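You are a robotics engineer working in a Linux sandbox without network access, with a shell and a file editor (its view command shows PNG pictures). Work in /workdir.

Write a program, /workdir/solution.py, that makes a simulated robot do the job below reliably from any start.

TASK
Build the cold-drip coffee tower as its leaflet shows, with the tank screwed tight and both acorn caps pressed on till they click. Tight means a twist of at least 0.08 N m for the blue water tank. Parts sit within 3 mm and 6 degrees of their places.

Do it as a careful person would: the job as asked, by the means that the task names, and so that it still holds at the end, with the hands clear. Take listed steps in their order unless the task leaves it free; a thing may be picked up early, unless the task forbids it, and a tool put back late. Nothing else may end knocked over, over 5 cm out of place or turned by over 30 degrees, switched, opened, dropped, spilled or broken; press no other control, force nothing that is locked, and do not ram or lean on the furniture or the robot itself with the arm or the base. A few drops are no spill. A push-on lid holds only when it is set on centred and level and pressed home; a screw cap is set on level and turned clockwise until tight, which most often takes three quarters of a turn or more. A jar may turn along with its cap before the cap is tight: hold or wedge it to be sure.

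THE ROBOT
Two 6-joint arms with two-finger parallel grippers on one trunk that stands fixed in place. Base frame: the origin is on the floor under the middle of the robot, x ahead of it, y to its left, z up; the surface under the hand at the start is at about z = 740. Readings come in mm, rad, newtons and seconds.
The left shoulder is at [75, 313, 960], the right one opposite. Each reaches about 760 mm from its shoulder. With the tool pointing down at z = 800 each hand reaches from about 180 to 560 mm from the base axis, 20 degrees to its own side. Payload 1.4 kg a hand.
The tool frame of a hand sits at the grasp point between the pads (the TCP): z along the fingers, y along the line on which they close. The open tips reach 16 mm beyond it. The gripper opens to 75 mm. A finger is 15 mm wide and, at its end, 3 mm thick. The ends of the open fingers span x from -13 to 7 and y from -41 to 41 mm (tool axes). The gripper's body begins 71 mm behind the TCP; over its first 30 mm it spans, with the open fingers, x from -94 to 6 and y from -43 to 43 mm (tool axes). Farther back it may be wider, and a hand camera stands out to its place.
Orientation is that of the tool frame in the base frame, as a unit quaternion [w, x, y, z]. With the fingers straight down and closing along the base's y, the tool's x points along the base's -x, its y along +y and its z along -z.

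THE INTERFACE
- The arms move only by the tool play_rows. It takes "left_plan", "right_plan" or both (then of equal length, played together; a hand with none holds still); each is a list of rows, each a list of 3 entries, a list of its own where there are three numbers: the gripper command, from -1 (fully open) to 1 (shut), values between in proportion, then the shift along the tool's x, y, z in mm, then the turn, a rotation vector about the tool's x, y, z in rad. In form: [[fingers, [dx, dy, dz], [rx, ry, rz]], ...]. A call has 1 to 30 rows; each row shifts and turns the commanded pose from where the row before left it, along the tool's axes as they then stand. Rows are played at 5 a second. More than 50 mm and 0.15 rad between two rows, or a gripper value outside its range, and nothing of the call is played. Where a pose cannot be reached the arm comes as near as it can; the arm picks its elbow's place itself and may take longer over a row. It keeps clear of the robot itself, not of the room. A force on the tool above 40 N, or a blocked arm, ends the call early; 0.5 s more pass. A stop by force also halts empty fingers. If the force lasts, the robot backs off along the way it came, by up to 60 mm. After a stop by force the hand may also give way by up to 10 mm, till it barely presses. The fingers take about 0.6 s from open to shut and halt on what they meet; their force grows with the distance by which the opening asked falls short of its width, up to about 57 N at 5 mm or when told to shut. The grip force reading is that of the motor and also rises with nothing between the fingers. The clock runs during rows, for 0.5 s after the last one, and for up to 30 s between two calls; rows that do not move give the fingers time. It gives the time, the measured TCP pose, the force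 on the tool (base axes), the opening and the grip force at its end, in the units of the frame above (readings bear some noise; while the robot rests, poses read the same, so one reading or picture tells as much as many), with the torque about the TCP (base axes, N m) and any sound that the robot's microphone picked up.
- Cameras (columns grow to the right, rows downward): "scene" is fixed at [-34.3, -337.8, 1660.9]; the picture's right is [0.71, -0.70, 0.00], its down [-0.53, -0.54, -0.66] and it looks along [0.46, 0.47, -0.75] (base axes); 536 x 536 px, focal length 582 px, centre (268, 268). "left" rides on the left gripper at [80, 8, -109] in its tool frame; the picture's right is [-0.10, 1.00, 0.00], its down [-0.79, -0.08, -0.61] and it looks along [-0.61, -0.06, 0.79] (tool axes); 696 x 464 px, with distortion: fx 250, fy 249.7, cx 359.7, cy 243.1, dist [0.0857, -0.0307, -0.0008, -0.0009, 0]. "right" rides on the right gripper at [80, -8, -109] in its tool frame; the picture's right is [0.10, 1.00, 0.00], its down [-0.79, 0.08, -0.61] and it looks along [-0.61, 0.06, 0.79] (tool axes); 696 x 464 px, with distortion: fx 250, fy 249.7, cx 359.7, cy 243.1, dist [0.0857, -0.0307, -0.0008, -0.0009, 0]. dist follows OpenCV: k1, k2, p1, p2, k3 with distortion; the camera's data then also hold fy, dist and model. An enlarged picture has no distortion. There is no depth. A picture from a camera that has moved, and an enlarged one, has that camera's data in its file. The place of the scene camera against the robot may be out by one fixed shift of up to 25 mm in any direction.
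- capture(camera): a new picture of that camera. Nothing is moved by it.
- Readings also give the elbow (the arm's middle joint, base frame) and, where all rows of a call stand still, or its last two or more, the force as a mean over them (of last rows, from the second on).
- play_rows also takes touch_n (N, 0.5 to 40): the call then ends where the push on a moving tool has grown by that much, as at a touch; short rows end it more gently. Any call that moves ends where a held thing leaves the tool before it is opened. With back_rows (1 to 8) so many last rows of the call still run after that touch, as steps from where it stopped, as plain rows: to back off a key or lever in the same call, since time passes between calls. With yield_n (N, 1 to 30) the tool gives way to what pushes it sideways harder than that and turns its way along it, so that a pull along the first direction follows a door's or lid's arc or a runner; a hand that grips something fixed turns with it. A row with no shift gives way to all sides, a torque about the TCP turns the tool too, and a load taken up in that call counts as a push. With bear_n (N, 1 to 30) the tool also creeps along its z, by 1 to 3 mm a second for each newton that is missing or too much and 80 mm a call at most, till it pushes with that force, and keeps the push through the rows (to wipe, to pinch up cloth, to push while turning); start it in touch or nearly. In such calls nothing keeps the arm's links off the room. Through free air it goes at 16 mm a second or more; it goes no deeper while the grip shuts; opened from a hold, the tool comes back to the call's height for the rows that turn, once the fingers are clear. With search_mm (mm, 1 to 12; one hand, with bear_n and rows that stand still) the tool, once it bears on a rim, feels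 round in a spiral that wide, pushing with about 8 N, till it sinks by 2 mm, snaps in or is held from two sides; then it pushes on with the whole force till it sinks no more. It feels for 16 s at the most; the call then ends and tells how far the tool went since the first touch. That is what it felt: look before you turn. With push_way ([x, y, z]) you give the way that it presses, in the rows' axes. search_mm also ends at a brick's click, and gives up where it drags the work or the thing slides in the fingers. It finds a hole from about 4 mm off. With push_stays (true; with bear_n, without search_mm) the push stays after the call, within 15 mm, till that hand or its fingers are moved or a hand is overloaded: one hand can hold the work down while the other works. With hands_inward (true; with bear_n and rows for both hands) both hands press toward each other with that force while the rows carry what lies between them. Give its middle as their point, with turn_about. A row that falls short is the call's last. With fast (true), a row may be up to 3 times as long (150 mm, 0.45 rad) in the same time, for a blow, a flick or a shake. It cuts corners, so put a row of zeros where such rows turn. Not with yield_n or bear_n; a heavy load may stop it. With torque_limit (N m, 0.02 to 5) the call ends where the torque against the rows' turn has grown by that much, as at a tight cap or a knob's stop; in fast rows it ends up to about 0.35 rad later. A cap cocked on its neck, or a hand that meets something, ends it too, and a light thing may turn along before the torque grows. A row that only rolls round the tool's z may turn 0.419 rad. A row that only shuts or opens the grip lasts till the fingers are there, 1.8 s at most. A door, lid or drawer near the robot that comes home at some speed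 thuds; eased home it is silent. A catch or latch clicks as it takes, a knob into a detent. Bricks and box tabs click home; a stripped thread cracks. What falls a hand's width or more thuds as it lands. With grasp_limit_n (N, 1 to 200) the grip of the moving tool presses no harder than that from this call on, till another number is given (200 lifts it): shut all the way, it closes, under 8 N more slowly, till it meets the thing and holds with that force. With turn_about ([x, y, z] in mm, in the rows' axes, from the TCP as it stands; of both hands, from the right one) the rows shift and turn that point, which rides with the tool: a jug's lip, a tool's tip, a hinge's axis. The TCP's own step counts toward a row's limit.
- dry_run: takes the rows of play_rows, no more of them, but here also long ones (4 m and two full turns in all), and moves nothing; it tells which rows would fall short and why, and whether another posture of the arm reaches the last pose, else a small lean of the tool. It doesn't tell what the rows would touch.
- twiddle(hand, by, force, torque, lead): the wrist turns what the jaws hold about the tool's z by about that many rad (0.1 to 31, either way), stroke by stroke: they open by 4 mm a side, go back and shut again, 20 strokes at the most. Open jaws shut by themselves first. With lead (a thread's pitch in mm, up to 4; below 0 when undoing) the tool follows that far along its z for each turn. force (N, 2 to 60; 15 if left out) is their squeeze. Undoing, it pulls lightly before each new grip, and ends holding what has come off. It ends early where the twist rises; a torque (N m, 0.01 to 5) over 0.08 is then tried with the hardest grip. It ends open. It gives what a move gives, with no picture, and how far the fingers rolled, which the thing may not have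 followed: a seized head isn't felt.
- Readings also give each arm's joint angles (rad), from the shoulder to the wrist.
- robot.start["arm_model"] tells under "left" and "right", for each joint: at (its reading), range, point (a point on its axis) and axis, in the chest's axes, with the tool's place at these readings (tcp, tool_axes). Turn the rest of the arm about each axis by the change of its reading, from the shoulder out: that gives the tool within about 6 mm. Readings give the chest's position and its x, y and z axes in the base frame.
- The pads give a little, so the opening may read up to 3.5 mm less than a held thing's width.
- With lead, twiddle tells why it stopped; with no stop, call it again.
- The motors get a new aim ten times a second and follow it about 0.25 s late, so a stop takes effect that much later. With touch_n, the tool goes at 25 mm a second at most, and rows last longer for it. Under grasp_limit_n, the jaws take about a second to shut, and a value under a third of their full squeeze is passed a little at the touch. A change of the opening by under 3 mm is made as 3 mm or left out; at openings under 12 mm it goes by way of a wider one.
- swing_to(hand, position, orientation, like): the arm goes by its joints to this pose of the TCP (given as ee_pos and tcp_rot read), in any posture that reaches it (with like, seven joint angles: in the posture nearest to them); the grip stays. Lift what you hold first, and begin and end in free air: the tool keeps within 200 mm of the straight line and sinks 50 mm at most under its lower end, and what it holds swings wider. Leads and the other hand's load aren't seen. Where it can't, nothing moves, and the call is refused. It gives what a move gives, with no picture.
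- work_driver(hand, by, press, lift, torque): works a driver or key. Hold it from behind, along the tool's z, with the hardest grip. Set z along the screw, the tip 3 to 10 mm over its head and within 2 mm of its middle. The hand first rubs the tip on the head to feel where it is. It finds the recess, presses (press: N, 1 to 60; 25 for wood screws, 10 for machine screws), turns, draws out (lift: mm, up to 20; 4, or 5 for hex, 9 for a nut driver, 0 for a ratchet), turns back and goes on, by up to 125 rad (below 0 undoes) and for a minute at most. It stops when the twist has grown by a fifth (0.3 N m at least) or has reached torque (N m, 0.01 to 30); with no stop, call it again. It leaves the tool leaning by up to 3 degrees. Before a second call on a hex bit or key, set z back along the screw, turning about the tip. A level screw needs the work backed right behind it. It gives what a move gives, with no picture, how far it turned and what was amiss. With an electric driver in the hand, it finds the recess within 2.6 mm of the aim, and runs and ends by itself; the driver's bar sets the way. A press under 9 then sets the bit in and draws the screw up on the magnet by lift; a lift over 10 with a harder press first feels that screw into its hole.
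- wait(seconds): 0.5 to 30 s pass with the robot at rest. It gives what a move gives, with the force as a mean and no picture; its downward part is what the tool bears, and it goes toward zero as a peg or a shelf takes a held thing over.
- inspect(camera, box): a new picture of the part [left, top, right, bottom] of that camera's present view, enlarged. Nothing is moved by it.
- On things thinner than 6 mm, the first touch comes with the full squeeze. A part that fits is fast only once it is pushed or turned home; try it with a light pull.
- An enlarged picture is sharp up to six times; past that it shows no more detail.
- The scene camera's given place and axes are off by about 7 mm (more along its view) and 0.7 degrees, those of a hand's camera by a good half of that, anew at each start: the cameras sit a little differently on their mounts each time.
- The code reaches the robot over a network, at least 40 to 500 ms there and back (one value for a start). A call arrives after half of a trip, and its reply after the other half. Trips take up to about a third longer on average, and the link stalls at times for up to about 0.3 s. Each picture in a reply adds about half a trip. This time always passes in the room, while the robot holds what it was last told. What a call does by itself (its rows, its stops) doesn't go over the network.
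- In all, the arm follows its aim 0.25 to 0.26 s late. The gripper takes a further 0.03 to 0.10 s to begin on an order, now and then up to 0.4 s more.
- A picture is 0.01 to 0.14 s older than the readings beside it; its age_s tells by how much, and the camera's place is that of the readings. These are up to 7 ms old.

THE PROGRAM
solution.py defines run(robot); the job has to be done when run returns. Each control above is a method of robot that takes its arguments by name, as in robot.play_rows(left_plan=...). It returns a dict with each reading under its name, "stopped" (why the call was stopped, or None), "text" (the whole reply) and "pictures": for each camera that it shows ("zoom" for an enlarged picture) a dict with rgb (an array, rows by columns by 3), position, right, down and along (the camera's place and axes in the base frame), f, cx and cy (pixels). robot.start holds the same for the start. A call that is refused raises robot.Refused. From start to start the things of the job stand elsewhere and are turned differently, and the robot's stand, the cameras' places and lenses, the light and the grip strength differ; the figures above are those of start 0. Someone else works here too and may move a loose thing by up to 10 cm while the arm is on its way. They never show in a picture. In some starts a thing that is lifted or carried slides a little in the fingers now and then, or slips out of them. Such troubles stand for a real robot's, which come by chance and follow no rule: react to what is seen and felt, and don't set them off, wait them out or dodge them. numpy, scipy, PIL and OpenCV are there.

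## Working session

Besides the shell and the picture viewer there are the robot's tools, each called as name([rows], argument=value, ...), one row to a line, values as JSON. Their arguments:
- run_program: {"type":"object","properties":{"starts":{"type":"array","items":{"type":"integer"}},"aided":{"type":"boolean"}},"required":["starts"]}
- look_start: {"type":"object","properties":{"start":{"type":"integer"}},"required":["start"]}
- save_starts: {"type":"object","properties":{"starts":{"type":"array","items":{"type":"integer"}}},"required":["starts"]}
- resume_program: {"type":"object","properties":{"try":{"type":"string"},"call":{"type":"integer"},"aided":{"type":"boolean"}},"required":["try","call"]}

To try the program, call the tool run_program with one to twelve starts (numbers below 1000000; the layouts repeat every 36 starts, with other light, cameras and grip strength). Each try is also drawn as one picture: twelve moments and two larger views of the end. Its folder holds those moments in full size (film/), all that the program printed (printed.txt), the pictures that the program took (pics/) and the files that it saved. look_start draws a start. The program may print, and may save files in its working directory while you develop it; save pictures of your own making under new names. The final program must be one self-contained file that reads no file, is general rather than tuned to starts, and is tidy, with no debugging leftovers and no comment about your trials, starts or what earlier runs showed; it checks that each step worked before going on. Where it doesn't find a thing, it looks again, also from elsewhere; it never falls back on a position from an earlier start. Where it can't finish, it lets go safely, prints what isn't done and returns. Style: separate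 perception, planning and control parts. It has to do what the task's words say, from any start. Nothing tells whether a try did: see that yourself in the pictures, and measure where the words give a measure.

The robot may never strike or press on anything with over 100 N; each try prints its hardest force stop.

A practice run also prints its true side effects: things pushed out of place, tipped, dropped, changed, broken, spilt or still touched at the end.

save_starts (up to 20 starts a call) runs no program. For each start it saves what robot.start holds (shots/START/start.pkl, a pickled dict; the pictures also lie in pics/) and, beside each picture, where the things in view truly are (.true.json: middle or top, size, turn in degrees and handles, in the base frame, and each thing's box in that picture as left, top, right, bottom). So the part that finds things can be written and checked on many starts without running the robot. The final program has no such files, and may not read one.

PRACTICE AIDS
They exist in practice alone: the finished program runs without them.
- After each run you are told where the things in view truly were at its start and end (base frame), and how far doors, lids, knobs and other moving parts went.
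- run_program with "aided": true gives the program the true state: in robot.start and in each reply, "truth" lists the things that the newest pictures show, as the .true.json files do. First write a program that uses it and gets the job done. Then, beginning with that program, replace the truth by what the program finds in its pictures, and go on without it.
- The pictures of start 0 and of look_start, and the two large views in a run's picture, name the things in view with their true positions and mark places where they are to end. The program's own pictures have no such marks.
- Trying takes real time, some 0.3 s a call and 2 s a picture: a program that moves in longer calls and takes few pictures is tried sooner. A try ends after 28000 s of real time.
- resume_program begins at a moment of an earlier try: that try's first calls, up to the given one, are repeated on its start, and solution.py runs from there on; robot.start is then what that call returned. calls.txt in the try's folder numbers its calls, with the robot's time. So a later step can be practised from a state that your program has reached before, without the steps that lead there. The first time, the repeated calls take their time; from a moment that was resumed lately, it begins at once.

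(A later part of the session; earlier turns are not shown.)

run_program(starts=[36,39,42,46,83,48,51,52,54,55], aided=true)

```text
start 36: the program ran to its end; ended at 1491 s after 1063 calls; force stops 0; side effects: none; picture: runs/053_start36/film.png
truly, at the start (base frame, mm): tower base middle [523.0, 222.0, 753.0], turned -66.0 degrees; cork pad middle [420.0, 593.0, 756.0], turned -96.0 degrees; small carafe middle [368.0, 492.0, 770.0], turned -67.0 degrees; carafe funnel middle [342.0, 392.0, 750.0], turned -96.0 degrees; two-pin post middle [631.0, 4.0, 809.0], turned -111.0 degrees; two-pin post middle [609.0, -52.0, 809.0], turned -111.0 degrees; round-hole shelf middle [485.0, 425.0, 757.0], turned -89.0 degrees; brass collar middle [362.0, 315.0, 747.0], turned -90.0 degrees; amber brew cup middle [352.0, 217.0, 770.0], turned -115.0 degrees; stemmed filter middle [356.0, 146.0, 765.0], turned -86.0 degrees; drip dish middle [349.0, 64.0, 747.0], turned -58.0 degrees; socket post middle [587.0, -108.0, 798.0], turned -111.0 degrees; socket post middle [565.0, -164.0, 798.0], turned -111.0 degrees; square-hole shelf middle [578.0, 427.0, 757.0], turned -89.0 degrees; drip valve middle [459.0, 64.0, 772.0], turned -81.0 degrees; tank lid middle [383.0, -138.0, 752.0], turned -125.0 degrees
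truly, at the end (base frame, mm): tower base middle [522.0, 222.0, 753.0], turned -66.0 degrees; cork pad middle [522.0, 222.0, 754.0], turned -137.0 degrees; small carafe middle [524.0, 221.0, 789.0], turned -108.0 degrees; carafe funnel middle [524.0, 221.0, 821.0], turned -125.0 degrees; two-pin post middle [497.0, 280.0, 813.0], turned -89.0 degrees; two-pin post middle [548.0, 163.0, 813.0], turned -104.0 degrees; round-hole shelf middle [523.0, 222.0, 855.0], turned 113.0 degrees; brass collar middle [522.0, 222.0, 860.0], turned -97.0 degrees; amber brew cup middle [522.0, 222.0, 874.0], turned -110.0 degrees; stemmed filter middle [521.0, 223.0, 873.0], turned -69.0 degrees; drip dish middle [522.0, 223.0, 905.0], turned -28.0 degrees; socket post middle [497.0, 281.0, 912.0], turned -56.0 degrees; socket post middle [548.0, 163.0, 912.0], turned -99.0 degrees; square-hole shelf middle [522.0, 222.0, 951.0], turned -67.0 degrees; drip valve middle [522.0, 222.0, 948.0], turned -69.0 degrees; tank lid middle [523.0, 223.0, 1029.0], turned -72.0 degrees
The tower is built.

start 39: the program ran to its end; ended at 1472 s after 1157 calls; force stops 0; side effects: none; picture: runs/053_start39/film.png
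truly, at the start (base frame, mm): tower base middle [563.0, 222.0, 753.0], turned -119.0 degrees; cork pad middle [386.0, 603.0, 756.0], turned -63.0 degrees; small carafe middle [374.0, 494.0, 770.0], turned -104.0 degrees; carafe funnel middle [383.0, 406.0, 750.0], turned -90.0 degrees; two-pin post middle [586.0, 18.0, 809.0], turned -62.0 degrees; two-pin post middle [614.0, -35.0, 809.0], turned -62.0 degrees; round-hole shelf middle [508.0, 527.0, 757.0], turned -114.0 degrees; brass collar middle [421.0, 326.0, 747.0], turned -104.0 degrees; amber brew cup middle [362.0, 208.0, 770.0], turned -75.0 degrees; stemmed filter middle [439.0, 139.0, 765.0], turned -107.0 degrees; drip dish middle [376.0, 35.0, 747.0], turned -83.0 degrees; socket post middle [642.0, -88.0, 798.0], turned -62.0 degrees; socket post middle [670.0, -141.0, 798.0], turned -62.0 degrees; square-hole shelf middle [593.0, 489.0, 757.0], turned -114.0 degrees; drip valve middle [461.0, 42.0, 772.0], turned -76.0 degrees; tank lid middle [367.0, -136.0, 752.0], turned -112.0 degrees
truly, at the end (base frame, mm): tower base middle [563.0, 222.0, 753.0], turned -119.0 degrees; cork pad middle [563.0, 221.0, 754.0], turned -98.0 degrees; small carafe middle [563.0, 222.0, 789.0], turned -152.0 degrees; carafe funnel middle [563.0, 222.0, 821.0], turned -114.0 degrees; two-pin post middle [593.0, 278.0, 813.0], turned -36.0 degrees; two-pin post middle [532.0, 165.0, 813.0], turned -56.0 degrees; round-hole shelf middle [563.0, 222.0, 855.0], turned -119.0 degrees; brass collar middle [563.0, 222.0, 860.0], turned -116.0 degrees; amber brew cup middle [564.0, 222.0, 874.0], turned -73.0 degrees; stemmed filter middle [565.0, 222.0, 873.0], turned -89.0 degrees; drip dish middle [564.0, 223.0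, 905.0], turned -57.0 degrees; socket post middle [593.0, 278.0, 912.0], turned -11.0 degrees; socket post middle [533.0, 165.0, 912.0], turned -28.0 degrees; square-hole shelf middle [563.0, 222.0, 951.0], turned -118.0 degrees; drip valve middle [563.0, 222.0, 948.0], turned -26.0 degrees; tank lid middle [563.0, 222.0, 1029.0], turned -64.0 degrees
The tower is built.

start 42: the program ran to its end; ended at 1420 s after 1066 calls; force stops 0; side effects: none; picture: runs/053_start42/film.png
truly, at the start (base frame, mm): tower base middle [548.0, 207.0, 753.0], turned -61.0 degrees; cork pad middle [420.0, 632.0, 756.0], turned -70.0 degrees; small carafe middle [408.0, 483.0, 770.0], turned -111.0 degrees; carafe funnel middle [413.0, 402.0, 750.0], turned -69.0 degrees; two-pin post middle [661.0, -10.0, 809.0], turned -113.0 degrees; two-pin post middle [638.0, -66.0, 809.0], turned -113.0 degrees; round-hole shelf middle [508.0, 450.0, 757.0], turned -94.0 degrees; brass collar middle [366.0, 307.0, 747.0], turned -108.0 degrees; amber brew cup middle [416.0, 208.0, 770.0], turned -90.0 degrees; stemmed filter middle [409.0, 145.0, 765.0], turned -76.0 degrees; drip dish middle [330.0, 42.0, 747.0], turned -115.0 degrees; socket post middle [614.0, -121.0, 798.0], turned -113.0 degrees; socket post middle [591.0, -176.0, 798.0], turned -113.0 degrees; square-hole shelf middle [601.0, 445.0, 757.0], turned -94.0 degrees; drip valve middle [494.0, -18.0, 772.0], turned -94.0 degrees; tank lid middle [403.0, -206.0, 752.0], turned -103.0 degrees
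truly, at the end (base frame, mm): tower base middle [548.0, 207.0, 753.0], turned -61.0 degrees; cork pad middle [549.0, 206.0, 754.0], turned -166.0 degrees; small carafe middle [547.0, 207.0, 789.0], turned -148.0 degrees; carafe funnel middle [547.0, 206.0, 821.0], turned -90.0 degrees; two-pin post middle [517.0, 262.0, 813.0], turned -87.0 degrees; two-pin post middle [579.0, 151.0, 813.0], turned -116.0 degrees; round-hole shelf middle [548.0, 207.0, 855.0], turned 119.0 degrees; brass collar middle [548.0, 206.0, 860.0], turned -120.0 degrees; amber brew cup middle [548.0, 206.0, 874.0], turned -98.0 degrees; stemmed filter middle [547.0, 205.0, 873.0], turned -78.0 degrees; drip dish middle [548.0, 205.0, 905.0], turned -91.0 degrees; socket post middle [517.0, 262.0, 912.0], turned -49.0 degrees; socket post middle [580.0, 151.0, 912.0], turned -51.0 degrees; square-hole shelf middle [549.0, 206.0, 951.0], turned -61.0 degrees; drip valve middle [549.0, 206.0, 948.0], turned -63.0 degrees; tank lid middle [548.0, 206.0, 1029.0], turned -56.0 degrees
The tower is built.

start 46: the program ran to its end; ended at 1723 s after 1084 calls; force stops 1, the hardest at 40 N; side effects: tower carafe on the floor; tower lower0 on the floor; tower lower1 on the floor; tower shelf on the floor; tower collar on the floor; tower cup on the floor; picture: runs/053_start46/film.png
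truly, at the start (base frame, mm): tower base middle [532.0, 225.0, 753.0], turned -88.0 degrees; cork pad middle [411.0, 633.0, 756.0], turned -62.0 degrees; small carafe middle [422.0, 485.0, 770.0], turned -53.0 degrees; carafe funnel middle [489.0, 388.0, 750.0], turned -69.0 degrees; two-pin post middle [607.0, -15.0, 809.0], turned -81.0 degrees; two-pin post middle [616.0, -74.0, 809.0], turned -81.0 degrees; round-hole shelf middle [529.0, 519.0, 757.0], turned -88.0 degrees; brass collar middle [398.0, 329.0, 747.0], turned -86.0 degrees; amber brew cup middle [411.0, 244.0, 770.0], turned -86.0 degrees; stemmed filter middle [341.0, 163.0, 765.0], turned -59.0 degrees; drip dish middle [340.0, 70.0, 747.0], turned -101.0 degrees; socket post middle [625.0, -133.0, 798.0], turned -81.0 degrees; socket post middle [634.0, -193.0, 798.0], turned -81.0 degrees; square-hole shelf middle [622.0, 523.0, 757.0], turned -88.0 degrees; drip valve middle [498.0, 76.0, 772.0], turned -97.0 degrees; tank lid middle [402.0, -140.0, 752.0], turned -103.0 degrees
truly, at the end (base frame, mm): tower base middle [512.0, 236.0, 753.0], turned -77.0 degrees; cork pad middle [511.0, 237.0, 754.0], turned -149.0 degrees; small carafe middle [-112.0, 487.0, 30.0], turned -39.0 degrees; carafe funnel middle [301.0, 293.0, 750.0], turned 142.0 degrees; two-pin post middle [67.0, 703.0, 9.0], turned -75.0 degrees; two-pin post middle [226.0, 605.0, 9.0], turned 96.0 degrees; round-hole shelf middle [412.0, 427.0, 9.0], turned 141.0 degrees; brass collar middle [413.0, 427.0, 17.0], turned 138.0 degrees; amber brew cup middle [401.0, 424.0, 30.0], turned 160.0 degrees; stemmed filter middle [397.0, 422.0, 32.0], turned -132.0 degrees; drip dish middle [-108.0, 282.0, 7.0], turned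 150.0 degrees; socket post middle [2157.0, -30.0, 9.0], turned -94.0 degrees; socket post middle [574.0, 406.0, 800.0], turned 8.0 degrees; square-hole shelf middle [521.0, 381.0, 754.0], turned 25.0 degrees; drip valve middle [683.0, 578.0, 753.0], turned 30.0 degrees; tank lid middle [402.0, -140.0, 752.0], turned -103.0 degrees
Trying again: the tank isn't where it should be.
Trying again: the base isn't where it should be.
Stopped: the base isn't where it should be.
Not done: tank, lid.

start 83: the program ran to its end; ended at 976 s after 502 calls; force stops 0; side effects: none; picture: runs/053_start83/film.png
truly, at the start (base frame, mm): tower base middle [489.0, 236.0, 753.0], turned -80.0 degrees; cork pad middle [335.0, 590.0, 756.0], turned -102.0 degrees; small carafe middle [411.0, 484.0, 770.0], turned -107.0 degrees; carafe funnel middle [447.0, 376.0, 750.0], turned -91.0 degrees; two-pin post middle [639.0, 147.0, 809.0], turned -93.0 degrees; two-pin post middle [636.0, 87.0, 809.0], turned -93.0 degrees; round-hole shelf middle [532.0, 468.0, 757.0], turned -100.0 degrees; brass collar middle [330.0, 331.0, 747.0], turned -103.0 degrees; amber brew cup middle [363.0, 213.0, 770.0], turned -104.0 degrees; stemmed filter middle [375.0, 134.0, 765.0], turned -86.0 degrees; drip dish middle [395.0, 37.0, 747.0], turned -99.0 degrees; socket post middle [632.0, 27.0, 798.0], turned -93.0 degrees; socket post middle [629.0, -33.0, 798.0], turned -93.0 degrees; square-hole shelf middle [623.0, 451.0, 757.0], turned -100.0 degrees; drip valve middle [487.0, 66.0, 772.0], turned -98.0 degrees; tank lid middle [421.0, -220.0, 752.0], turned -102.0 degrees
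truly, at the end (base frame, mm): tower base middle [489.0, 236.0, 753.0], turned -80.0 degrees; cork pad middle [335.0, 590.0, 756.0], turned -102.0 degrees; small carafe middle [411.0, 484.0, 770.0], turned -107.0 degrees; carafe funnel middle [447.0, 376.0, 750.0], turned -91.0 degrees; two-pin post middle [639.0, 147.0, 809.0], turned -93.0 degrees; two-pin post middle [636.0, 87.0, 809.0], turned -93.0 degrees; round-hole shelf middle [532.0, 468.0, 757.0], turned -100.0 degrees; brass collar middle [330.0, 331.0, 747.0], turned -103.0 degrees; amber brew cup middle [363.0, 213.0, 770.0], turned -104.0 degrees; stemmed filter middle [375.0, 134.0, 765.0], turned -86.0 degrees; drip dish middle [395.0, 37.0, 747.0], turned -99.0 degrees; socket post middle [632.0, 27.0, 798.0], turned -93.0 degrees; socket post middle [629.0, -33.0, 798.0], turned -93.0 degrees; square-hole shelf middle [623.0, 451.0, 757.0], turned -100.0 degrees; drip valve middle [487.0, 66.0, 772.0], turned -98.0 degrees; tank lid middle [421.0, -220.0, 752.0], turned -102.0 degrees
Trying again: not found: two-pin post, socket post.
Trying again: not found: two-pin post, socket post.
Stopped: not found: two-pin post, socket post.
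Not done: cork pad, carafe, funnel, two-pin post, two-pin post, round-hole shelf, collar, cup, filter, dish, s

start 48: the program ran to its end; ended at 843 s after 502 calls; force stops 0; side effects: none; picture: runs/053_start48/film.png
truly, at the start (base frame, mm): tower base middle [554.0, 170.0, 753.0], turned -77.0 degrees; cork pad middle [507.0, 628.0, 756.0], turned -85.0 degrees; small carafe middle [387.0, 476.0, 770.0], turned -88.0 degrees; carafe funnel middle [385.0, 405.0, 750.0], turned -94.0 degrees; two-pin post middle [671.0, 31.0, 809.0], turned -73.0 degrees; two-pin post middle [689.0, -27.0, 809.0], turned -73.0 degrees; round-hole shelf middle [500.0, 428.0, 757.0], turned -78.0 degrees; brass collar middle [382.0, 327.0, 747.0], turned -82.0 degrees; amber brew cup middle [343.0, 197.0, 770.0], turned -97.0 degrees; stemmed filter middle [408.0, 162.0, 765.0], turned -89.0 degrees; drip dish middle [382.0, 50.0, 747.0], turned -106.0 degrees; socket post middle [706.0, -84.0, 798.0], turned -73.0 degrees; socket post middle [723.0, -141.0, 798.0], turned -73.0 degrees; square-hole shelf middle [591.0, 447.0, 757.0], turned -78.0 degrees; drip valve middle [498.0, 0.0, 772.0], turned -97.0 degrees; tank lid middle [505.0, -196.0, 752.0], turned -109.0 degrees
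truly, at the end (base frame, mm): tower base middle [554.0, 170.0, 753.0], turned -77.0 degrees; cork pad middle [507.0, 628.0, 756.0], turned -85.0 degrees; small carafe middle [387.0, 476.0, 770.0], turned -88.0 degrees; carafe funnel middle [385.0, 405.0, 750.0], turned -94.0 degrees; two-pin post middle [671.0, 31.0, 809.0], turned -73.0 degrees; two-pin post middle [689.0, -27.0, 809.0], turned -73.0 degrees; round-hole shelf middle [500.0, 428.0, 757.0], turned -78.0 degrees; brass collar middle [382.0, 327.0, 747.0], turned -82.0 degrees; amber brew cup middle [343.0, 197.0, 770.0], turned -97.0 degrees; stemmed filter middle [408.0, 162.0, 765.0], turned -89.0 degrees; drip dish middle [382.0, 50.0, 747.0], turned -106.0 degrees; socket post middle [706.0, -84.0, 798.0], turned -73.0 degrees; socket post middle [723.0, -141.0, 798.0], turned -73.0 degrees; square-hole shelf middle [591.0, 447.0, 757.0], turned -78.0 degrees; drip valve middle [498.0, 0.0, 772.0], turned -97.0 degrees; tank lid middle [505.0, -196.0, 752.0], turned -109.0 degrees
Trying again: not found: two-pin post, socket post.
Trying again: not found: two-pin post, socket post.
Stopped: not found: two-pin post, socket post.
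Not done: cork pad, carafe, funnel, two-pin post, two-pin post, round-hole shelf, collar, cup, filter, dish, s

start 51: the program ran to its end; ended at 1682 s after 1082 calls; force stops 0; side effects: none; picture: runs/053_start51/film.png
truly, at the start (base frame, mm): tower base middle [517.0, 222.0, 753.0], turned -86.0 degrees; cork pad middle [412.0, 625.0, 756.0], turned -64.0 degrees; small carafe middle [345.0, 494.0, 770.0], turned -80.0 degrees; carafe funnel middle [357.0, 407.0, 750.0], turned -83.0 degrees; two-pin post middle [674.0, 38.0, 809.0], turned -96.0 degrees; two-pin post middle [668.0, -22.0, 809.0], turned -96.0 degrees; round-hole shelf middle [502.0, 417.0, 757.0], turned -58.0 degrees; brass collar middle [381.0, 324.0, 747.0], turned -80.0 degrees; amber brew cup middle [348.0, 222.0, 770.0], turned -118.0 degrees; stemmed filter middle [407.0, 146.0, 765.0], turned -112.0 degrees; drip dish middle [374.0, 61.0, 747.0], turned -68.0 degrees; socket post middle [662.0, -82.0, 798.0], turned -96.0 degrees; socket post middle [656.0, -141.0, 798.0], turned -96.0 degrees; square-hole shelf middle [581.0, 467.0, 757.0], turned -58.0 degrees; drip valve middle [502.0, 64.0, 772.0], turned -100.0 degrees; tank lid middle [456.0, -189.0, 752.0], turned -67.0 degrees
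truly, at the end (base frame, mm): tower base middle [518.0, 222.0, 753.0], turned -86.0 degrees; cork pad middle [518.0, 222.0, 754.0], turned -150.0 degrees; small carafe middle [517.0, 221.0, 789.0], turned -118.0 degrees; carafe funnel middle [517.0, 221.0, 821.0], turned -109.0 degrees; two-pin post middle [513.0, 286.0, 813.0], turned -74.0 degrees; two-pin post middle [521.0, 159.0, 813.0], turned -90.0 degrees; round-hole shelf middle [518.0, 222.0, 855.0], turned -86.0 degrees; brass collar middle [518.0, 222.0, 860.0], turned -81.0 degrees; amber brew cup middle [518.0, 221.0, 874.0], turned -102.0 degrees; stemmed filter middle [518.0, 220.0, 873.0], turned -83.0 degrees; drip dish middle [518.0, 221.0, 905.0], turned -25.0 degrees; socket post middle [513.0, 287.0, 912.0], turned -38.0 degrees; socket post middle [522.0, 159.0, 912.0], turned -69.0 degrees; square-hole shelf middle [517.0, 223.0, 951.0], turned -87.0 degrees; drip valve middle [517.0, 223.0, 948.0], turned -87.0 degrees; tank lid middle [518.0, 224.0, 1029.0], turned -21.0 degrees
The tower is built.

start 52: the program ran to its end; ended at 1499 s after 1064 calls; force stops 0; side effects: none; picture: runs/053_start52/film.png
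truly, at the start (base frame, mm): tower base middle [550.0, 194.0, 753.0], turned -92.0 degrees; cork pad middle [489.0, 622.0, 756.0], turned -104.0 degrees; small carafe middle [360.0, 509.0, 770.0], turned -105.0 degrees; carafe funnel middle [369.0, 425.0, 750.0], turned -84.0 degrees; two-pin post middle [647.0, 9.0, 809.0], turned -83.0 degrees; two-pin post middle [655.0, -51.0, 809.0], turned -83.0 degrees; round-hole shelf middle [480.0, 490.0, 757.0], turned -97.0 degrees; brass collar middle [396.0, 311.0, 747.0], turned -57.0 degrees; amber brew cup middle [443.0, 169.0, 770.0], turned -85.0 degrees; stemmed filter middle [317.0, 205.0, 765.0], turned -73.0 degrees; drip dish middle [355.0, 64.0, 747.0], turned -105.0 degrees; socket post middle [663.0, -110.0, 798.0], turned -83.0 degrees; socket post middle [670.0, -170.0, 798.0], turned -83.0 degrees; square-hole shelf middle [573.0, 478.0, 757.0], turned -97.0 degrees; drip valve middle [493.0, -9.0, 772.0], turned -83.0 degrees; tank lid middle [340.0, -165.0, 752.0], turned -56.0 degrees
truly, at the end (base frame, mm): tower base middle [550.0, 194.0, 753.0], turned -92.0 degrees; cork pad middle [549.0, 194.0, 754.0], turned -110.0 degrees; small carafe middle [551.0, 193.0, 789.0], turned -150.0 degrees; carafe funnel middle [551.0, 193.0, 821.0], turned -115.0 degrees; two-pin post middle [557.0, 261.0, 814.0], turned -81.0 degrees; two-pin post middle [552.0, 133.0, 814.0], turned -57.0 degrees; round-hole shelf middle [559.0, 199.0, 856.0], turned -92.0 degrees; brass collar middle [560.0, 199.0, 862.0], turned -69.0 degrees; amber brew cup middle [563.0, 199.0, 875.0], turned -83.0 degrees; stemmed filter middle [564.0, 199.0, 874.0], turned -138.0 degrees; drip dish middle [570.0, 199.0,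 906.0], turned -100.0 degrees; socket post middle [586.0, 256.0, 898.0], turned -3.0 degrees; socket post middle [585.0, 129.0, 888.0], turned -26.0 degrees; square-hole shelf middle [573.0, 189.0, 929.0], turned -90.0 degrees; drip valve middle [574.0, 190.0, 928.0], turned -91.0 degrees; tank lid middle [340.0, -165.0, 752.0], turned -56.0 degrees
Trying again: the base isn't where it should be.
Trying again: not found: base.
Stopped: not found: base.
Not done: tank, lid.

start 54: the program ran to its end; ended at 1584 s after 1169 calls; force stops 0; side effects: none; picture: runs/053_start54/film.png
truly, at the start (base frame, mm): tower base middle [563.0, 202.0, 753.0], turned -118.0 degrees; cork pad middle [372.0, 606.0, 756.0], turned -123.0 degrees; small carafe middle [345.0, 517.0, 770.0], turned -95.0 degrees; carafe funnel middle [365.0, 393.0, 750.0], turned -83.0 degrees; two-pin post middle [621.0, 12.0, 809.0], turned -86.0 degrees; two-pin post middle [625.0, -48.0, 809.0], turned -86.0 degrees; round-hole shelf middle [493.0, 477.0, 757.0], turned -77.0 degrees; brass collar middle [412.0, 312.0, 747.0], turned -100.0 degrees; amber brew cup middle [370.0, 220.0, 770.0], turned -97.0 degrees; stemmed filter middle [414.0, 136.0, 765.0], turned -88.0 degrees; drip dish middle [383.0, 56.0, 747.0], turned -94.0 degrees; socket post middle [629.0, -108.0, 798.0], turned -86.0 degrees; socket post middle [633.0, -168.0, 798.0], turned -86.0 degrees; square-hole shelf middle [584.0, 498.0, 757.0], turned -77.0 degrees; drip valve middle [507.0, -16.0, 772.0], turned -106.0 degrees; tank lid middle [460.0, -222.0, 752.0], turned -89.0 degrees
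truly, at the end (base frame, mm): tower base middle [563.0, 202.0, 753.0], turned -118.0 degrees; cork pad middle [563.0, 202.0, 754.0], turned -166.0 degrees; small carafe middle [563.0, 203.0, 789.0], turned -144.0 degrees; carafe funnel middle [458.0, 306.0, 750.0], turned -55.0 degrees; two-pin post middle [594.0, 258.0, 813.0], turned -62.0 degrees; two-pin post middle [533.0, 146.0, 813.0], turned -85.0 degrees; round-hole shelf middle [564.0, 202.0, 855.0], turned -118.0 degrees; brass collar middle [564.0, 202.0, 861.0], turned -98.0 degrees; amber brew cup middle [564.0, 202.0, 874.0], turned -76.0 degrees; stemmed filter middle [565.0, 201.0, 873.0], turned -34.0 degrees; drip dish middle [565.0, 202.0, 906.0], turned -67.0 degrees; socket post middle [343.0, 36.0, 758.0], turned -39.0 degrees; socket post middle [404.0, -77.0, 757.0], turned 79.0 degrees; square-hole shelf middle [407.0, -3.0, 764.0], turned -62.0 degrees; drip valve middle [408.0, -2.0, 764.0], turned -58.0 degrees; tank lid middle [460.0, -222.0, 752.0], turned -89.0 degrees
Trying again: not found: base.
Trying again: the base isn't where it should be.
Stopped: the base isn't where it should be.
Not done: tank, lid.

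start 55: the program ran to its end; ended at 2278 s after 1388 calls; force stops 1, the hardest at 50 N; side effects: none; picture: runs/053_start55/film.png
truly, at the start (base frame, mm): tower base middle [558.0, 238.0, 753.0], turned -72.0 degrees; cork pad middle [479.0, 596.0, 756.0], turned -92.0 degrees; small carafe middle [325.0, 511.0, 770.0], turned -84.0 degrees; carafe funnel middle [399.0, 458.0, 750.0], turned -84.0 degrees; two-pin post middle [651.0, 7.0, 809.0], turned -84.0 degrees; two-pin post middle [657.0, -53.0, 809.0], turned -84.0 degrees; round-hole shelf middle [517.0, 471.0, 757.0], turned -90.0 degrees; brass collar middle [360.0, 288.0, 747.0], turned -93.0 degrees; amber brew cup middle [391.0, 198.0, 770.0], turned -82.0 degrees; stemmed filter middle [411.0, 129.0, 765.0], turned -92.0 degrees; drip dish middle [379.0, 63.0, 747.0], turned -99.0 degrees; socket post middle [664.0, -113.0, 798.0], turned -84.0 degrees; socket post middle [670.0, -172.0, 798.0], turned -84.0 degrees; square-hole shelf middle [610.0, 471.0, 757.0], turned -90.0 degrees; drip valve middle [479.0, 10.0, 772.0], turned -80.0 degrees; tank lid middle [353.0, -166.0, 752.0], turned -122.0 degrees
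truly, at the end (base frame, mm): tower base middle [558.0, 238.0, 753.0], turned -72.0 degrees; cork pad middle [557.0, 238.0, 754.0], turned -127.0 degrees; small carafe middle [559.0, 238.0, 789.0], turned -135.0 degrees; carafe funnel middle [559.0, 238.0, 821.0], turned -107.0 degrees; two-pin post middle [540.0, 306.0, 814.0], turned -61.0 degrees; two-pin post middle [583.0, 186.0, 814.0], turned -59.0 degrees; round-hole shelf middle [565.0, 252.0, 856.0], turned -69.0 degrees; brass collar middle [566.0, 253.0, 862.0], turned -93.0 degrees; amber brew cup middle [569.0, 254.0, 875.0], turned -90.0 degrees; stemmed filter middle [568.0, 255.0, 874.0], turned -93.0 degrees; drip dish middle [574.0, 256.0, 906.0], turned -89.0 degrees; socket post middle [686.0, 291.0, 858.0], turned -81.0 degrees; socket post middle [602.0, 210.0, 913.0], turned -49.0 degrees; square-hole shelf middle [654.0, 262.0, 921.0], turned -136.0 degrees; drip valve middle [654.0, 261.0, 918.0], turned -136.0 degrees; tank lid middle [353.0, -166.0, 752.0], turned -122.0 degrees
Trying again: the base isn't where it should be.
Trying again: the acorn cap isn't where it should be.
Stopped: the base isn't where it should be.
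Not done: acorn cap, lid.
```

```bash
cd /workdir && for s in 46 52 54 55; do echo "=== $s"; awk '/STEP \(.tank/{f=1} f' runs/053_start$s/out.txt | grep -v "steer\|lower" | awk '{print} /FAIL/{exit}' | cut -c1-210 | tail -12; done
```

```text
=== 46
  look 131 c906 t1387 cpu7.5 tank sup 0.37 moved [-6.   1.5  1.2  0.4  5.9  0.1] tower 0 0 0 0 0 0 0 0 7 17 31 17 17 12 23 off seat [-13.2   1.4  13.9] tilt 7.2 hand 1.4 1.9
Trying again: the base isn't where it should be.
   TEXT 907 None ['stops so far: 1, the hardest at 40 N']
   TEXT 908 None ['stops so far: 1, the hardest at 40 N']
   TEXT 909 None ['stops so far: 1, the hardest at 40 N']
   TEXT 910 None ['stops so far: 1, the hardest at 40 N']
STEP ('tank', 0)
   TEXT 911 None ['stops so far: 1, the hardest at 40 N']
   TEXT 912 None ['stops so far: 1, the hardest at 40 N']
   TEXT 913 None ['stops so far: 1, the hardest at 40 N']
  look 132 c915 t1414 cpu5.0 tank sup 0.30 moved [-5.3  0.9  3.3  0.7  6.3  0.1] tower 0 0 0 0 0 0 0 0 0 0 0 50 61 74 11 off seat [ 4.9 -0.9 37.5] tilt 6.3 hand 1.3 2.1
FAIL Lost("the tank isn't where it should be") [('build', 1962), ('put_in', 1937), ('insert', 1794), ('look_at_tower', 1726)]
=== 52
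  look 118 c821 t1090 cpu0.1 tank sup 0.74 moved [-0.5 -0.5 -0.1  0.   0.   0. ] hand 0.6
   shut left 55.4 tilt 39 head -36 hand moved [-0.1  0.3 -0.7 -0.1  0.2  0.2]
  look 119 c839 t1110 cpu0.1 tank sup 0.58 moved [ 0.2 -0.9  1.5  0.2 -0.1 -0.2] hand 0.0
  look 120 c843 t1118 cpu2.0 tank sup 0.47 moved [-1.2  1.1  0.8  0.3  0.1 -0. ] tower 0 0 0 0 0 0 0 0 0 65 50 91 80 80 86 off seat [-2.2  1.5 29.3] tilt 0.6 hand 0.7 1.3
  look 121 c848 t1124 cpu1.9 tank sup 0.46 moved [ 0.2 -0.2 -0.6 -0.  -0.1 -0. ] tower 0 0 0 0 0 0 0 0 0 73 56 90 83 82 80 off seat [-0.5  0.4 14.9] tilt 0.5 hand 0.7 1.4
  look 122 c854 t1131 cpu2.5 tank sup 0.50 moved [ 0.   0.4 -0.  -0.1  0.   0.1] tower 0 0 0 0 0 0 0 0 78 78 52 91 80 86 70 off seat [0.3 0.1 4.6] tilt 0.7 hand 0.5 1.3
   twists c860 span 55 idle 10 -4/-1 -1/-1 2/-1 6/-1 False
  look 123 c863 t1145 cpu1.9 tank sup 0.51 moved [ 0.3 -0.5 -0.6  0.1 -0.1 -0.2] tower 0 0 0 0 0 0 0 0 72 81 56 90 64 73 72 off seat [ 0.1 -0.1  4.5] tilt 0.1 hand 0.6 1.2
   shut left 54.7 tilt 39 head 37 hand moved [-0.4 -0.1  0.8 -0.1 -0.  -0.1]
   twists c876 span 100 idle 1 7/-1 -5/-1 -8/-1 -13/-1 -6/-1 -8/-1 -1/-1 False
  look 124 c879 t1173 cpu9.2 tank sup 0.20 moved [-4.9 -1.8  1.2 -0.1 -1.9  0.3] tower 0 0 0 0 0 0 0 0 88 8 0 41 11 60 20 off seat [0.6 0.1 5.1] tilt 1.9 hand 1.7 1.6
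FAIL Lost("the tank isn't where it should be") [('build', 1962), ('put_in', 1941), ('fasten', 1865), ('screw_tight', 1842), ('look_at_tower', 1726)]
=== 54
   twists c920 span 100 idle 1 16/-1 13/-1 11/-1 6/-1 11/-1 9/-1 6/-1 False
  look 130 c923 t1176 cpu2.0 tank sup 0.53 moved [-0.  -0.6 -1.2  0.2  0.  -0.2] tower 0 0 0 0 0 0 0 0 0 0 75 90 52 91 77 off seat [ 0.1 -0.2  3.2] tilt 0.2 hand 1.0 1.8
   shut left 55.0 tilt 41 head 40 hand moved [-1.   0.2 -0.8  0.2 -0.2  0.2]
   twists c936 span 100 idle 5 13/-1 12/-1 3/-1 6/-1 14/-1 9/-1 7/-1 False
  look 131 c939 t1202 cpu2.1 tank sup 0.52 moved [-0.1 -0.4 -1.   0.2  0.   0. ] tower 0 0 0 0 0 0 0 0 0 0 73 91 52 90 77 off seat [ 0.  -0.1  2.8] tilt 0.2 hand 1.4 1.9
   shut left 55.2 tilt 41 head 40 hand moved [-0.2 -0.1  0.   0.1  0.1 -0.1]
   twists c953 span 100 idle 8 11/-1 1/-1 -1/-1 0/-1 3/-1 -0/-1 -2/-1 False
  look 132 c956 t1230 cpu2.4 tank sup 0.50 moved [-0.1 -0.4 -1.   0.2  0.1 -0. ] tower 0 0 0 0 0 0 0 0 0 0 72 91 47 91 68 off seat [ 0.  -0.1  2.4] tilt 0.2 hand 1.1 1.9
   shut left 55.2 tilt 41 head 40 hand moved [ 1.2 -0.3  3.1 -0.3 -0.   0.1]
   twists c970 span 100 idle 7 3/-1 2/-1 1/-1 2/-1 -3/-1 1/-1 -4/-1 False
  look 133 c973 t1258 cpu6.6 tank sup 0.21 moved [ 1.3 -1.2  1.4 -0.6 -0.1 -0. ] tower 0 0 0 0 0 0 0 0 0 0 8 13 20 26 25 off seat [ 0.2 -0.2  3.7] tilt 0.6 hand 1.0 0.6
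FAIL Lost("the base isn't where it should be") [('build', 1962), ('put_in', 1941), ('fasten', 1865), ('screw_tight', 1842), ('look_at_tower', 1724)]
=== 55
STEP ('acorn cap', 1)
  look 142 c1229 t1938 cpu1.1 acorn c sup 0.82 moved [ 0.2  0.1 -0.3  0.2  0.1  0.2] tower 0 0 0 0 0 0 0 66 91 81 0 90 80 76 64 off seat [-0.3 -0.   1.2] tilt 0.2 hand 1.3 1.2
   shut left 15.8 tilt 25 head -0 hand moved [ 0.7  0.9  1.9  0.1  0.3 -0. ]
   TEXT 1237 None ['heard: snap']
   press True 15 N {'snap'} 0.5,-1.2,-1.1 0.3,0.1,-1.5 -0.3,-0.5,-2.5 -0.6,0.0,-3.3
   shut left 16.6 tilt 25 head -1 hand moved [ 0.2  0.2  0.2  0.1  0.  -0.1]
  look 143 c1245 t1964 cpu0.7 acorn c sup 0.81 moved [-0.   0.4 -1.3  0.   0.1  0. ] tower 0 0 0 0 0 0 0 58 91 82 0 88 79 77 62 off seat [-0.  -0.1  0.4] tilt 0.1 hand 1.4 1.2
CHECKPOINT 13 call 1245 t 1963.9 cpu 239 rss 222 23:23
STEP ('acorn cap', -1)
  look 144 c1250 t1977 cpu1.4 acorn c sup 0.81 moved [-0.2 -0.8 -0.5 -0.1  0.1 -0.2] tower 0 0 0 0 0 48 43 85 77 80 79 88 68 73 52 off seat [ 0.  -0.2 -0.3] tilt 0.1 hand 1.8 1.2
   TEXT 1260 stopped in row 1 (left hand): the force on the tool passed its limit at 50 N (the readings are from after the stop); the commanded pose is now the measured one ['stops so far: 1, the hardest at 50 
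FAIL Setback('the left arm stopped: stopped in row 1 (left hand): the force on the tool passed its limit at 50 N (the readings are from after the stop); the commanded pose is now the measured one') [('build', 1
```

```bash
cd /workdir && cat dev/seq.py | head -30; cat dev/lib0.py | head -50
```

```text
import sys; sys.path.insert(0,'/workdir/dev')
import lib0,numpy as np
L=lib0.load('/workdir/runs/'+sys.argv[1]);a,b=int(sys.argv[2]),int(sys.argv[3]);names=sys.argv[4:]
for i in range(a,b+1):
    e=L[i];r=e['r']
    if e['name']=='inspect' and not r.get('truth'): continue
    h=(e['tag'] or {}).get('h','left');p=e['kw'].get(h+'_plan')
    print(i,e['name'][:4] if not p else '%s %s n%d g%.2f %s'%(h[0],'>'.join(e['tag']['where'][-4:-1]),len(p),p[0][0],e['kw'].get('grasp_limit_n','')),r.get('time_s'),*r.get(h+'_ee_pos',[]),'w',r.get(h+'_width'),r.get('heard') or '',*['%s:%d,%d,%d/%d/%d'%(t['name'][:5],*t['centre'],t['yaw'],t['tilt']) for t in r.get('truth',[]) if any(n in t['name'] for n in names)])
import numpy as np, pickle, time
from scipy.spatial.transform import Rotation as Rot
np.set_printoptions(precision=3,suppress=True,linewidth=200)
SIDE={'left':1,'right':-1}
def rv(v): return Rot.from_rotvec(v).as_matrix()
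def vr(R): return Rot.from_matrix(R).as_rotvec()
def pose(R,t):
    T=np.eye(4);T[:3,:3]=R;T[:3,3]=t;return T
def inv(T): return pose(T[:3,:3].T,-T[:3,:3].T@T[:3,3])
R0=np.array([[0,0,1.],[0,1,0],[-1,0,0]])
LO=np.array([-2.583,-1.535,0.035,-1.535,0.035,-2.059]);HI=np.array([3.019,2.059,3.054,1.535,3.106,2.059])
def fk(hand,q):
    s=SIDE[hand]
    a=q[1]+q[2];b=a+q[3]
    r=20+264*np.sin(q[1])+245*np.sin(a)-60*np.cos(a)+74.05*np.sin(b)
    z=264*np.cos(q[1])+245*np.cos(a)+60*np.sin(a)+74.05*np.cos(b)
    Y=rv([0,0,-s*q[0]])
    R=Y@rv([0,b-np.pi/2,0])@rv([0,0,s*(q[4]-np.pi/2)])@rv([-s*q[5],0,0])@R0
    return pose(R,np.array([60,300*s,960])+Y@[r,0,z]+R@[44,0,166.3])
def ik(hand,T):
    s=SIDE[hand];R=T[:3,:3]
    W=T[:3,3]-R@[44,0,166.3]-[60,300*s,960]
    yaw=np.arctan2(W[1],W[0])
    M=rv([0,0,-yaw])@R@R0.T
    p,y,x=Rot.from_matrix(M).as_euler('YZX')
    b=p+np.pi/2
    r=np.hypot(W[0],W[1])-20-74.05*np.sin(b);z=W[2]-74.05*np.cos(b)
    L=np.hypot(245,60);d=np.hypot(r,z)
    c=(d*d-264**2-L*L)/(2*264*L)
    if abs(c)>1: return None
    e=np.arccos(c)
    q2=np.arctan2(r,z)-np.arctan2(L*np.sin(e),264+L*c)
    q3=e+np.arctan2(60,245)
    q=np.array([-s*yaw,q2,q3,b-q2-q3,np.pi/2+s*y,-s*x])
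    if (q<LO).any() or (q>HI).any(): return None
    return q
def tool(p,tilt=0,az=0,roll=0):
    t,a,r=np.radians([tilt,az,roll])
    return pose(rv([0,0,a])@rv([0,-t,0])@np.diag([-1.,1,-1])@rv([0,0,r]),p)
def readpose(r,h):
    q=r[h+'_tcp_rot'];return pose(Rot.from_quat(list(q[1:])+[q[0]]).as_matrix(),r[h+'_ee_pos'])
def readq(r,h): return np.delete(r[h+'_joint angles'],2)
def campose(p): return pose(np.array([p['right'],p['down'],p['along']]).T,p['position'])
class Rec:
    def __init__(s,robot):
        s._r=robot;s.start=robot.start;s.Refused=robot.Refused;s.f=open('log.pkl','wb');s.tag=None
        s._put('start',{},robot.start)
    def _put(s,name,kw,r):
        r=dict(r);r['pictures']={c:{k:v for k,v in p.items() if k!='rgb'} for c,p in r.get('pictures',{}).items()}
        pickle.dump(dict(name=name,kw=kw,r=r,tag=s.tag),s.f);s.f.flush()
```

```bash
cd /workdir && for s in 46 55; do echo "=== $s"; awk '/STEP \(.tank/{f=1} f' runs/053_start$s/out.txt | grep -v "steer\|lower\|look" | awk '{print} /FAIL/{exit}' | cut -c1-170 | head -30 | tail -14; done; echo; python3 dev/seq.py 053_start52 873 878 square valve| cut -c1-200;  python3 dev/seq.py 053_start54 967 972 square valve | cut -c1-200
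```

```text
=== 46
   TEXT 878 None ['stops so far: 1, the hardest at 40 N']
   TEXT 879 None ['stops so far: 1, the hardest at 40 N']
   TEXT 880 None ['stops so far: 1, the hardest at 40 N']
   TEXT 881 None ['stops so far: 1, the hardest at 40 N']
   TEXT 882 None ['stops so far: 1, the hardest at 40 N']
   TEXT 883 None ['stops so far: 1, the hardest at 40 N']
   TEXT 884 None ['stops so far: 1, the hardest at 40 N']
   TEXT 885 None ['stops so far: 1, the hardest at 40 N']
   TEXT 886 None ['stops so far: 1, the hardest at 40 N']
   TEXT 887 None ['stops so far: 1, the hardest at 40 N']
   TEXT 888 None ['stops so far: 1, the hardest at 40 N']
   TEXT 889 None ['stops so far: 1, the hardest at 40 N']
   TEXT 890 None ['stops so far: 1, the hardest at 40 N']
   TEXT 891 None ['stops so far: 1, the hardest at 40 N']
=== 55
   twists c1092 span 80 idle 5 9/0 7/0 7/0 2/0 1/0 -0/0 False
   shut left 55.1 tilt 35 head 34 hand moved [-1.2 -0.8 -0.9  0.2 -0.3 -0.1]
   twists c1106 span 80 idle 5 11/0 7/0 8/0 3/0 5/0 0/0 False
   shut left 55.3 tilt 35 head 34 hand moved [ 0.5  0.2 -0.1 -0.   0.1  0. ]
   twists c1120 span 80 idle 4 -1/0 -1/0 -2/0 -2/0 1/0 1/0 False
   shut left 55.0 tilt 34 head 35 hand moved [ 2.5 -0.7  3.9 -0.1  0.4  0.2]
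   twists c1134 span 80 idle 1 10/0 7/0 2/0 7/0 5/0 6/0 False
   shut left 55.4 tilt 35 head 35 hand moved [-0.5 -0.4  1.8  0.  -0.3  0.2]
   twists c1150 span 80 idle 2 5/0 8/0 5/0 -3/0 6/0 2/0 False
   shut left 54.7 tilt 35 head 34 hand moved [ 0.7 -0.3  0.4 -0.1 -0.   0. ]
   twists c1177 span 80 idle 4 10/0 9/0 10/0 12/0 10/0 5/0 4/0 8/0 8/0 5/0 3/0 -1/0 4/0 4/0 1/0 1/0 6/0 False
   shut left 55.6 tilt 35 head 34 hand moved [ 1.1  0.   1.6 -0.   0.   0. ]
   twists c1202 span 80 idle 5 15/0 14/0 11/0 10/0 8/0 9/0 -1/0 -4/0 -1/0 5/0 2/0 -1/0 4/0 -1/-1 8/-1 12/-2 12/-2 False
   shut left 54.7 tilt 35 head 34 hand moved [-0.2 -0.2  0.1 -0.   0.  -0.1]

873 l stroke>turn>follow n5 g1.00  1166.8 543.4 198.6 1021.4 w 54.7  squar:548,194,951/-93/1 drip :548,194,948/-95/1
874 l stroke>turn>follow n5 g1.00  1168.6 544.7 200.6 1020.7 w 54.7  squar:549,194,951/-93/0 drip :549,194,948/-95/1
875 l stroke>turn>follow n5 g1.00  1170.3 546.6 202.0 1020.3 w 54.7  squar:549,194,951/-93/0 drip :549,194,948/-95/1
876 l stroke>ease>follow n4 g1.00  1171.8 548.4 202.2 1021.0 w 54.7  squar:551,194,951/-93/0 drip :551,194,948/-95/1
877 l fasten>screw_tight>open n1 g-1.00 200 1173.0 547.5 201.0 1021.1 w 74.6  squar:551,197,952/-89/1 drip :552,197,950/-88/1
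878 insp None w None  squar:549,194,954/-89/3 drip :549,194,954/-90/1
967 l stroke>turn>follow n5 g1.00  1251.7 556.2 201.3 1020.8 w 55.2  squar:560,202,951/-119/0 drip :560,202,948/-122/1
968 l stroke>turn>follow n5 g1.00  1253.4 557.4 203.0 1019.4 w 55.2  squar:561,202,951/-119/0 drip :561,202,948/-122/0
969 l stroke>turn>follow n5 g1.00  1255.0 559.5 206.0 1018.0 w 55.2  squar:561,202,951/-119/0 drip :561,202,948/-122/1
970 l stroke>ease>follow n4 g1.00  1256.4 560.8 206.1 1019.1 w 55.2  squar:562,202,951/-119/0 drip :563,202,948/-121/1
971 l fasten>screw_tight>open n1 g-1.00 200 1258.3 561.9 204.7 1019.6 w 75.0  squar:548,215,951/-113/11 drip :548,215,949/-114/12
972 insp None w None  squar:548,215,951/-113/11 drip :548,215,949/-114/12
```

```bash
cd /workdir && for s in 46 55; do echo "=== $s"; awk '/STEP \(.tank/{f=1} f' runs/053_start$s/out.txt | grep -v "steer\|lower\|None \['stops" | awk '{print} /FAIL/{exit}' | cut -c1-190 | grep -n "" | ( [ $s = 46 ] && head -14 || tail -22 | head -14); done
```

```text
=== 46
1:STEP ('tank', 0)
2:  look 126 c842 t1293 cpu0.1 tank sup 0.76 moved [ 0.5 -0.7 -0.1  0.   0.   0. ] hand 0.4
3:   shut left 55.1 tilt 35 head -36 hand moved [ 0.   0.1 -0.  -0.1  0.   0. ]
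4:  look 127 c851 t1306 cpu0.1 tank sup 0.62 moved [-0.2 -0.2 -0.  -0.1  0.1  0. ] hand 0.0
5:  look 128 c855 t1315 cpu2.1 tank sup 0.48 moved [-0.5  0.9  1.   0.3 -0.1 -0. ] tower 0 0 0 0 0 0 0 0 0 65 57 88 80 73 82 off seat [-5.3  2.4 31.8] tilt 0.5 hand 0.9 0.8
6:  look 129 c861 t1324 cpu2.2 tank sup 0.44 moved [ 0.6  1.  -0.1  0.1 -0.1  0.1] tower 0 0 0 0 0 0 0 0 0 71 62 88 74 80 68 off seat [ 0.5  0.1 11.3] tilt 0.4 hand 1.3 1.2
7:   TEXT 864 stopped in row 1 (left hand): the force on the tool passed its limit at 40 N (the readings are from after the stop); the commanded pose is now the measured one ['stops so far: 1,
8:Trying again: the left arm stopped: stopped in row 1 (left hand): the force on the tool passed its limit at 40 N (the readings are from after the stop); the commanded pose is now the measure
9:STEP ('tank', 0)
10:  look 130 c874 t1348 cpu5.1 tank sup 0.50 moved [-6.   2.3 -1.3  1.7  7.5 -0.4] tower 0 0 0 0 0 0 0 0 0 56 47 85 82 77 8 off seat [-2.4  0.5 34.8] tilt 6.9 hand 1.3 0.9
11:  look 131 c906 t1387 cpu7.5 tank sup 0.37 moved [-6.   1.5  1.2  0.4  5.9  0.1] tower 0 0 0 0 0 0 0 0 7 17 31 17 17 12 23 off seat [-13.2   1.4  13.9] tilt 7.2 hand 1.4 1.9
12:Trying again: the base isn't where it should be.
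13:STEP ('tank', 0)
14:  look 132 c915 t1414 cpu5.0 tank sup 0.30 moved [-5.3  0.9  3.3  0.7  6.3  0.1] tower 0 0 0 0 0 0 0 0 0 0 0 50 61 74 11 off seat [ 4.9 -0.9 37.5] tilt 6.3 hand 1.3 2.1
=== 55
45:  look 138 c1180 t1852 cpu2.0 tank sup 0.53 moved [-0.3 -0.8 -0.8  0.1 -0.1  0.1] tower 0 0 0 0 0 57 0 0 89 74 66 90 70 67 65 off seat [ 0.1 -0.   0.6] tilt 0.1 hand 1.1 1.0
46:   shut left 55.6 tilt 35 head 34 hand moved [ 1.1  0.   1.6 -0.   0.   0. ]
47:   twists c1202 span 80 idle 5 15/0 14/0 11/0 10/0 8/0 9/0 -1/0 -4/0 -1/0 5/0 2/0 -1/0 4/0 -1/-1 8/-1 12/-2 12/-2 False
48:  look 139 c1205 t1892 cpu3.3 tank sup 0.53 moved [-0.3 -0.5 -0.9  0.1 -0.1 -0.1] tower 0 0 0 0 0 0 0 0 89 75 61 91 72 67 62 off seat [0.1 0.  0.3] tilt 0.1 hand 1.0 1.1
49:   shut left 54.7 tilt 35 head 34 hand moved [-0.2 -0.2  0.1 -0.   0.  -0.1]
50:   TEXT 1216 None ['heard: pop']
51:   twists c1217 span 80 idle 5 20/-1 15/-2 21/-2 15/-7 27/-11 24/-16 True pop
52:  look 140 c1220 t1919 cpu1.9 tank sup 0.56 moved [ 0.2 -0.1 -0.8  0.1 -0.1  0.5] tower 0 0 0 0 0 0 0 0 89 73 65 86 82 79 77 off seat [0.2 0.2 0.1] tilt 0.2 hand 0.7 0.9
53:  look 141 c1224 t1925 cpu2.0 tank sup 0.63 moved [-0.  -1.1 -0.4  0.1  0.1 -0.3] tower 0 0 0 0 0 0 0 0 85 74 64 87 84 81 75 off seat [-0.1 -0.   0. ] tilt 0.1 hand 1.3 0.9
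54:CHECKPOINT 16 call 1224 t 1925.2 cpu 236 rss 222 23:21
55:STEP ('acorn cap', 1)
56:  look 142 c1229 t1938 cpu1.1 acorn c sup 0.82 moved [ 0.2  0.1 -0.3  0.2  0.1  0.2] tower 0 0 0 0 0 0 0 66 91 81 0 90 80 76 64 off seat [-0.3 -0.   1.2] tilt 0.2 hand 1.3 1.2
57:   shut left 15.8 tilt 25 head -0 hand moved [ 0.7  0.9  1.9  0.1  0.3 -0. ]
58:   TEXT 1237 None ['heard: snap']
```

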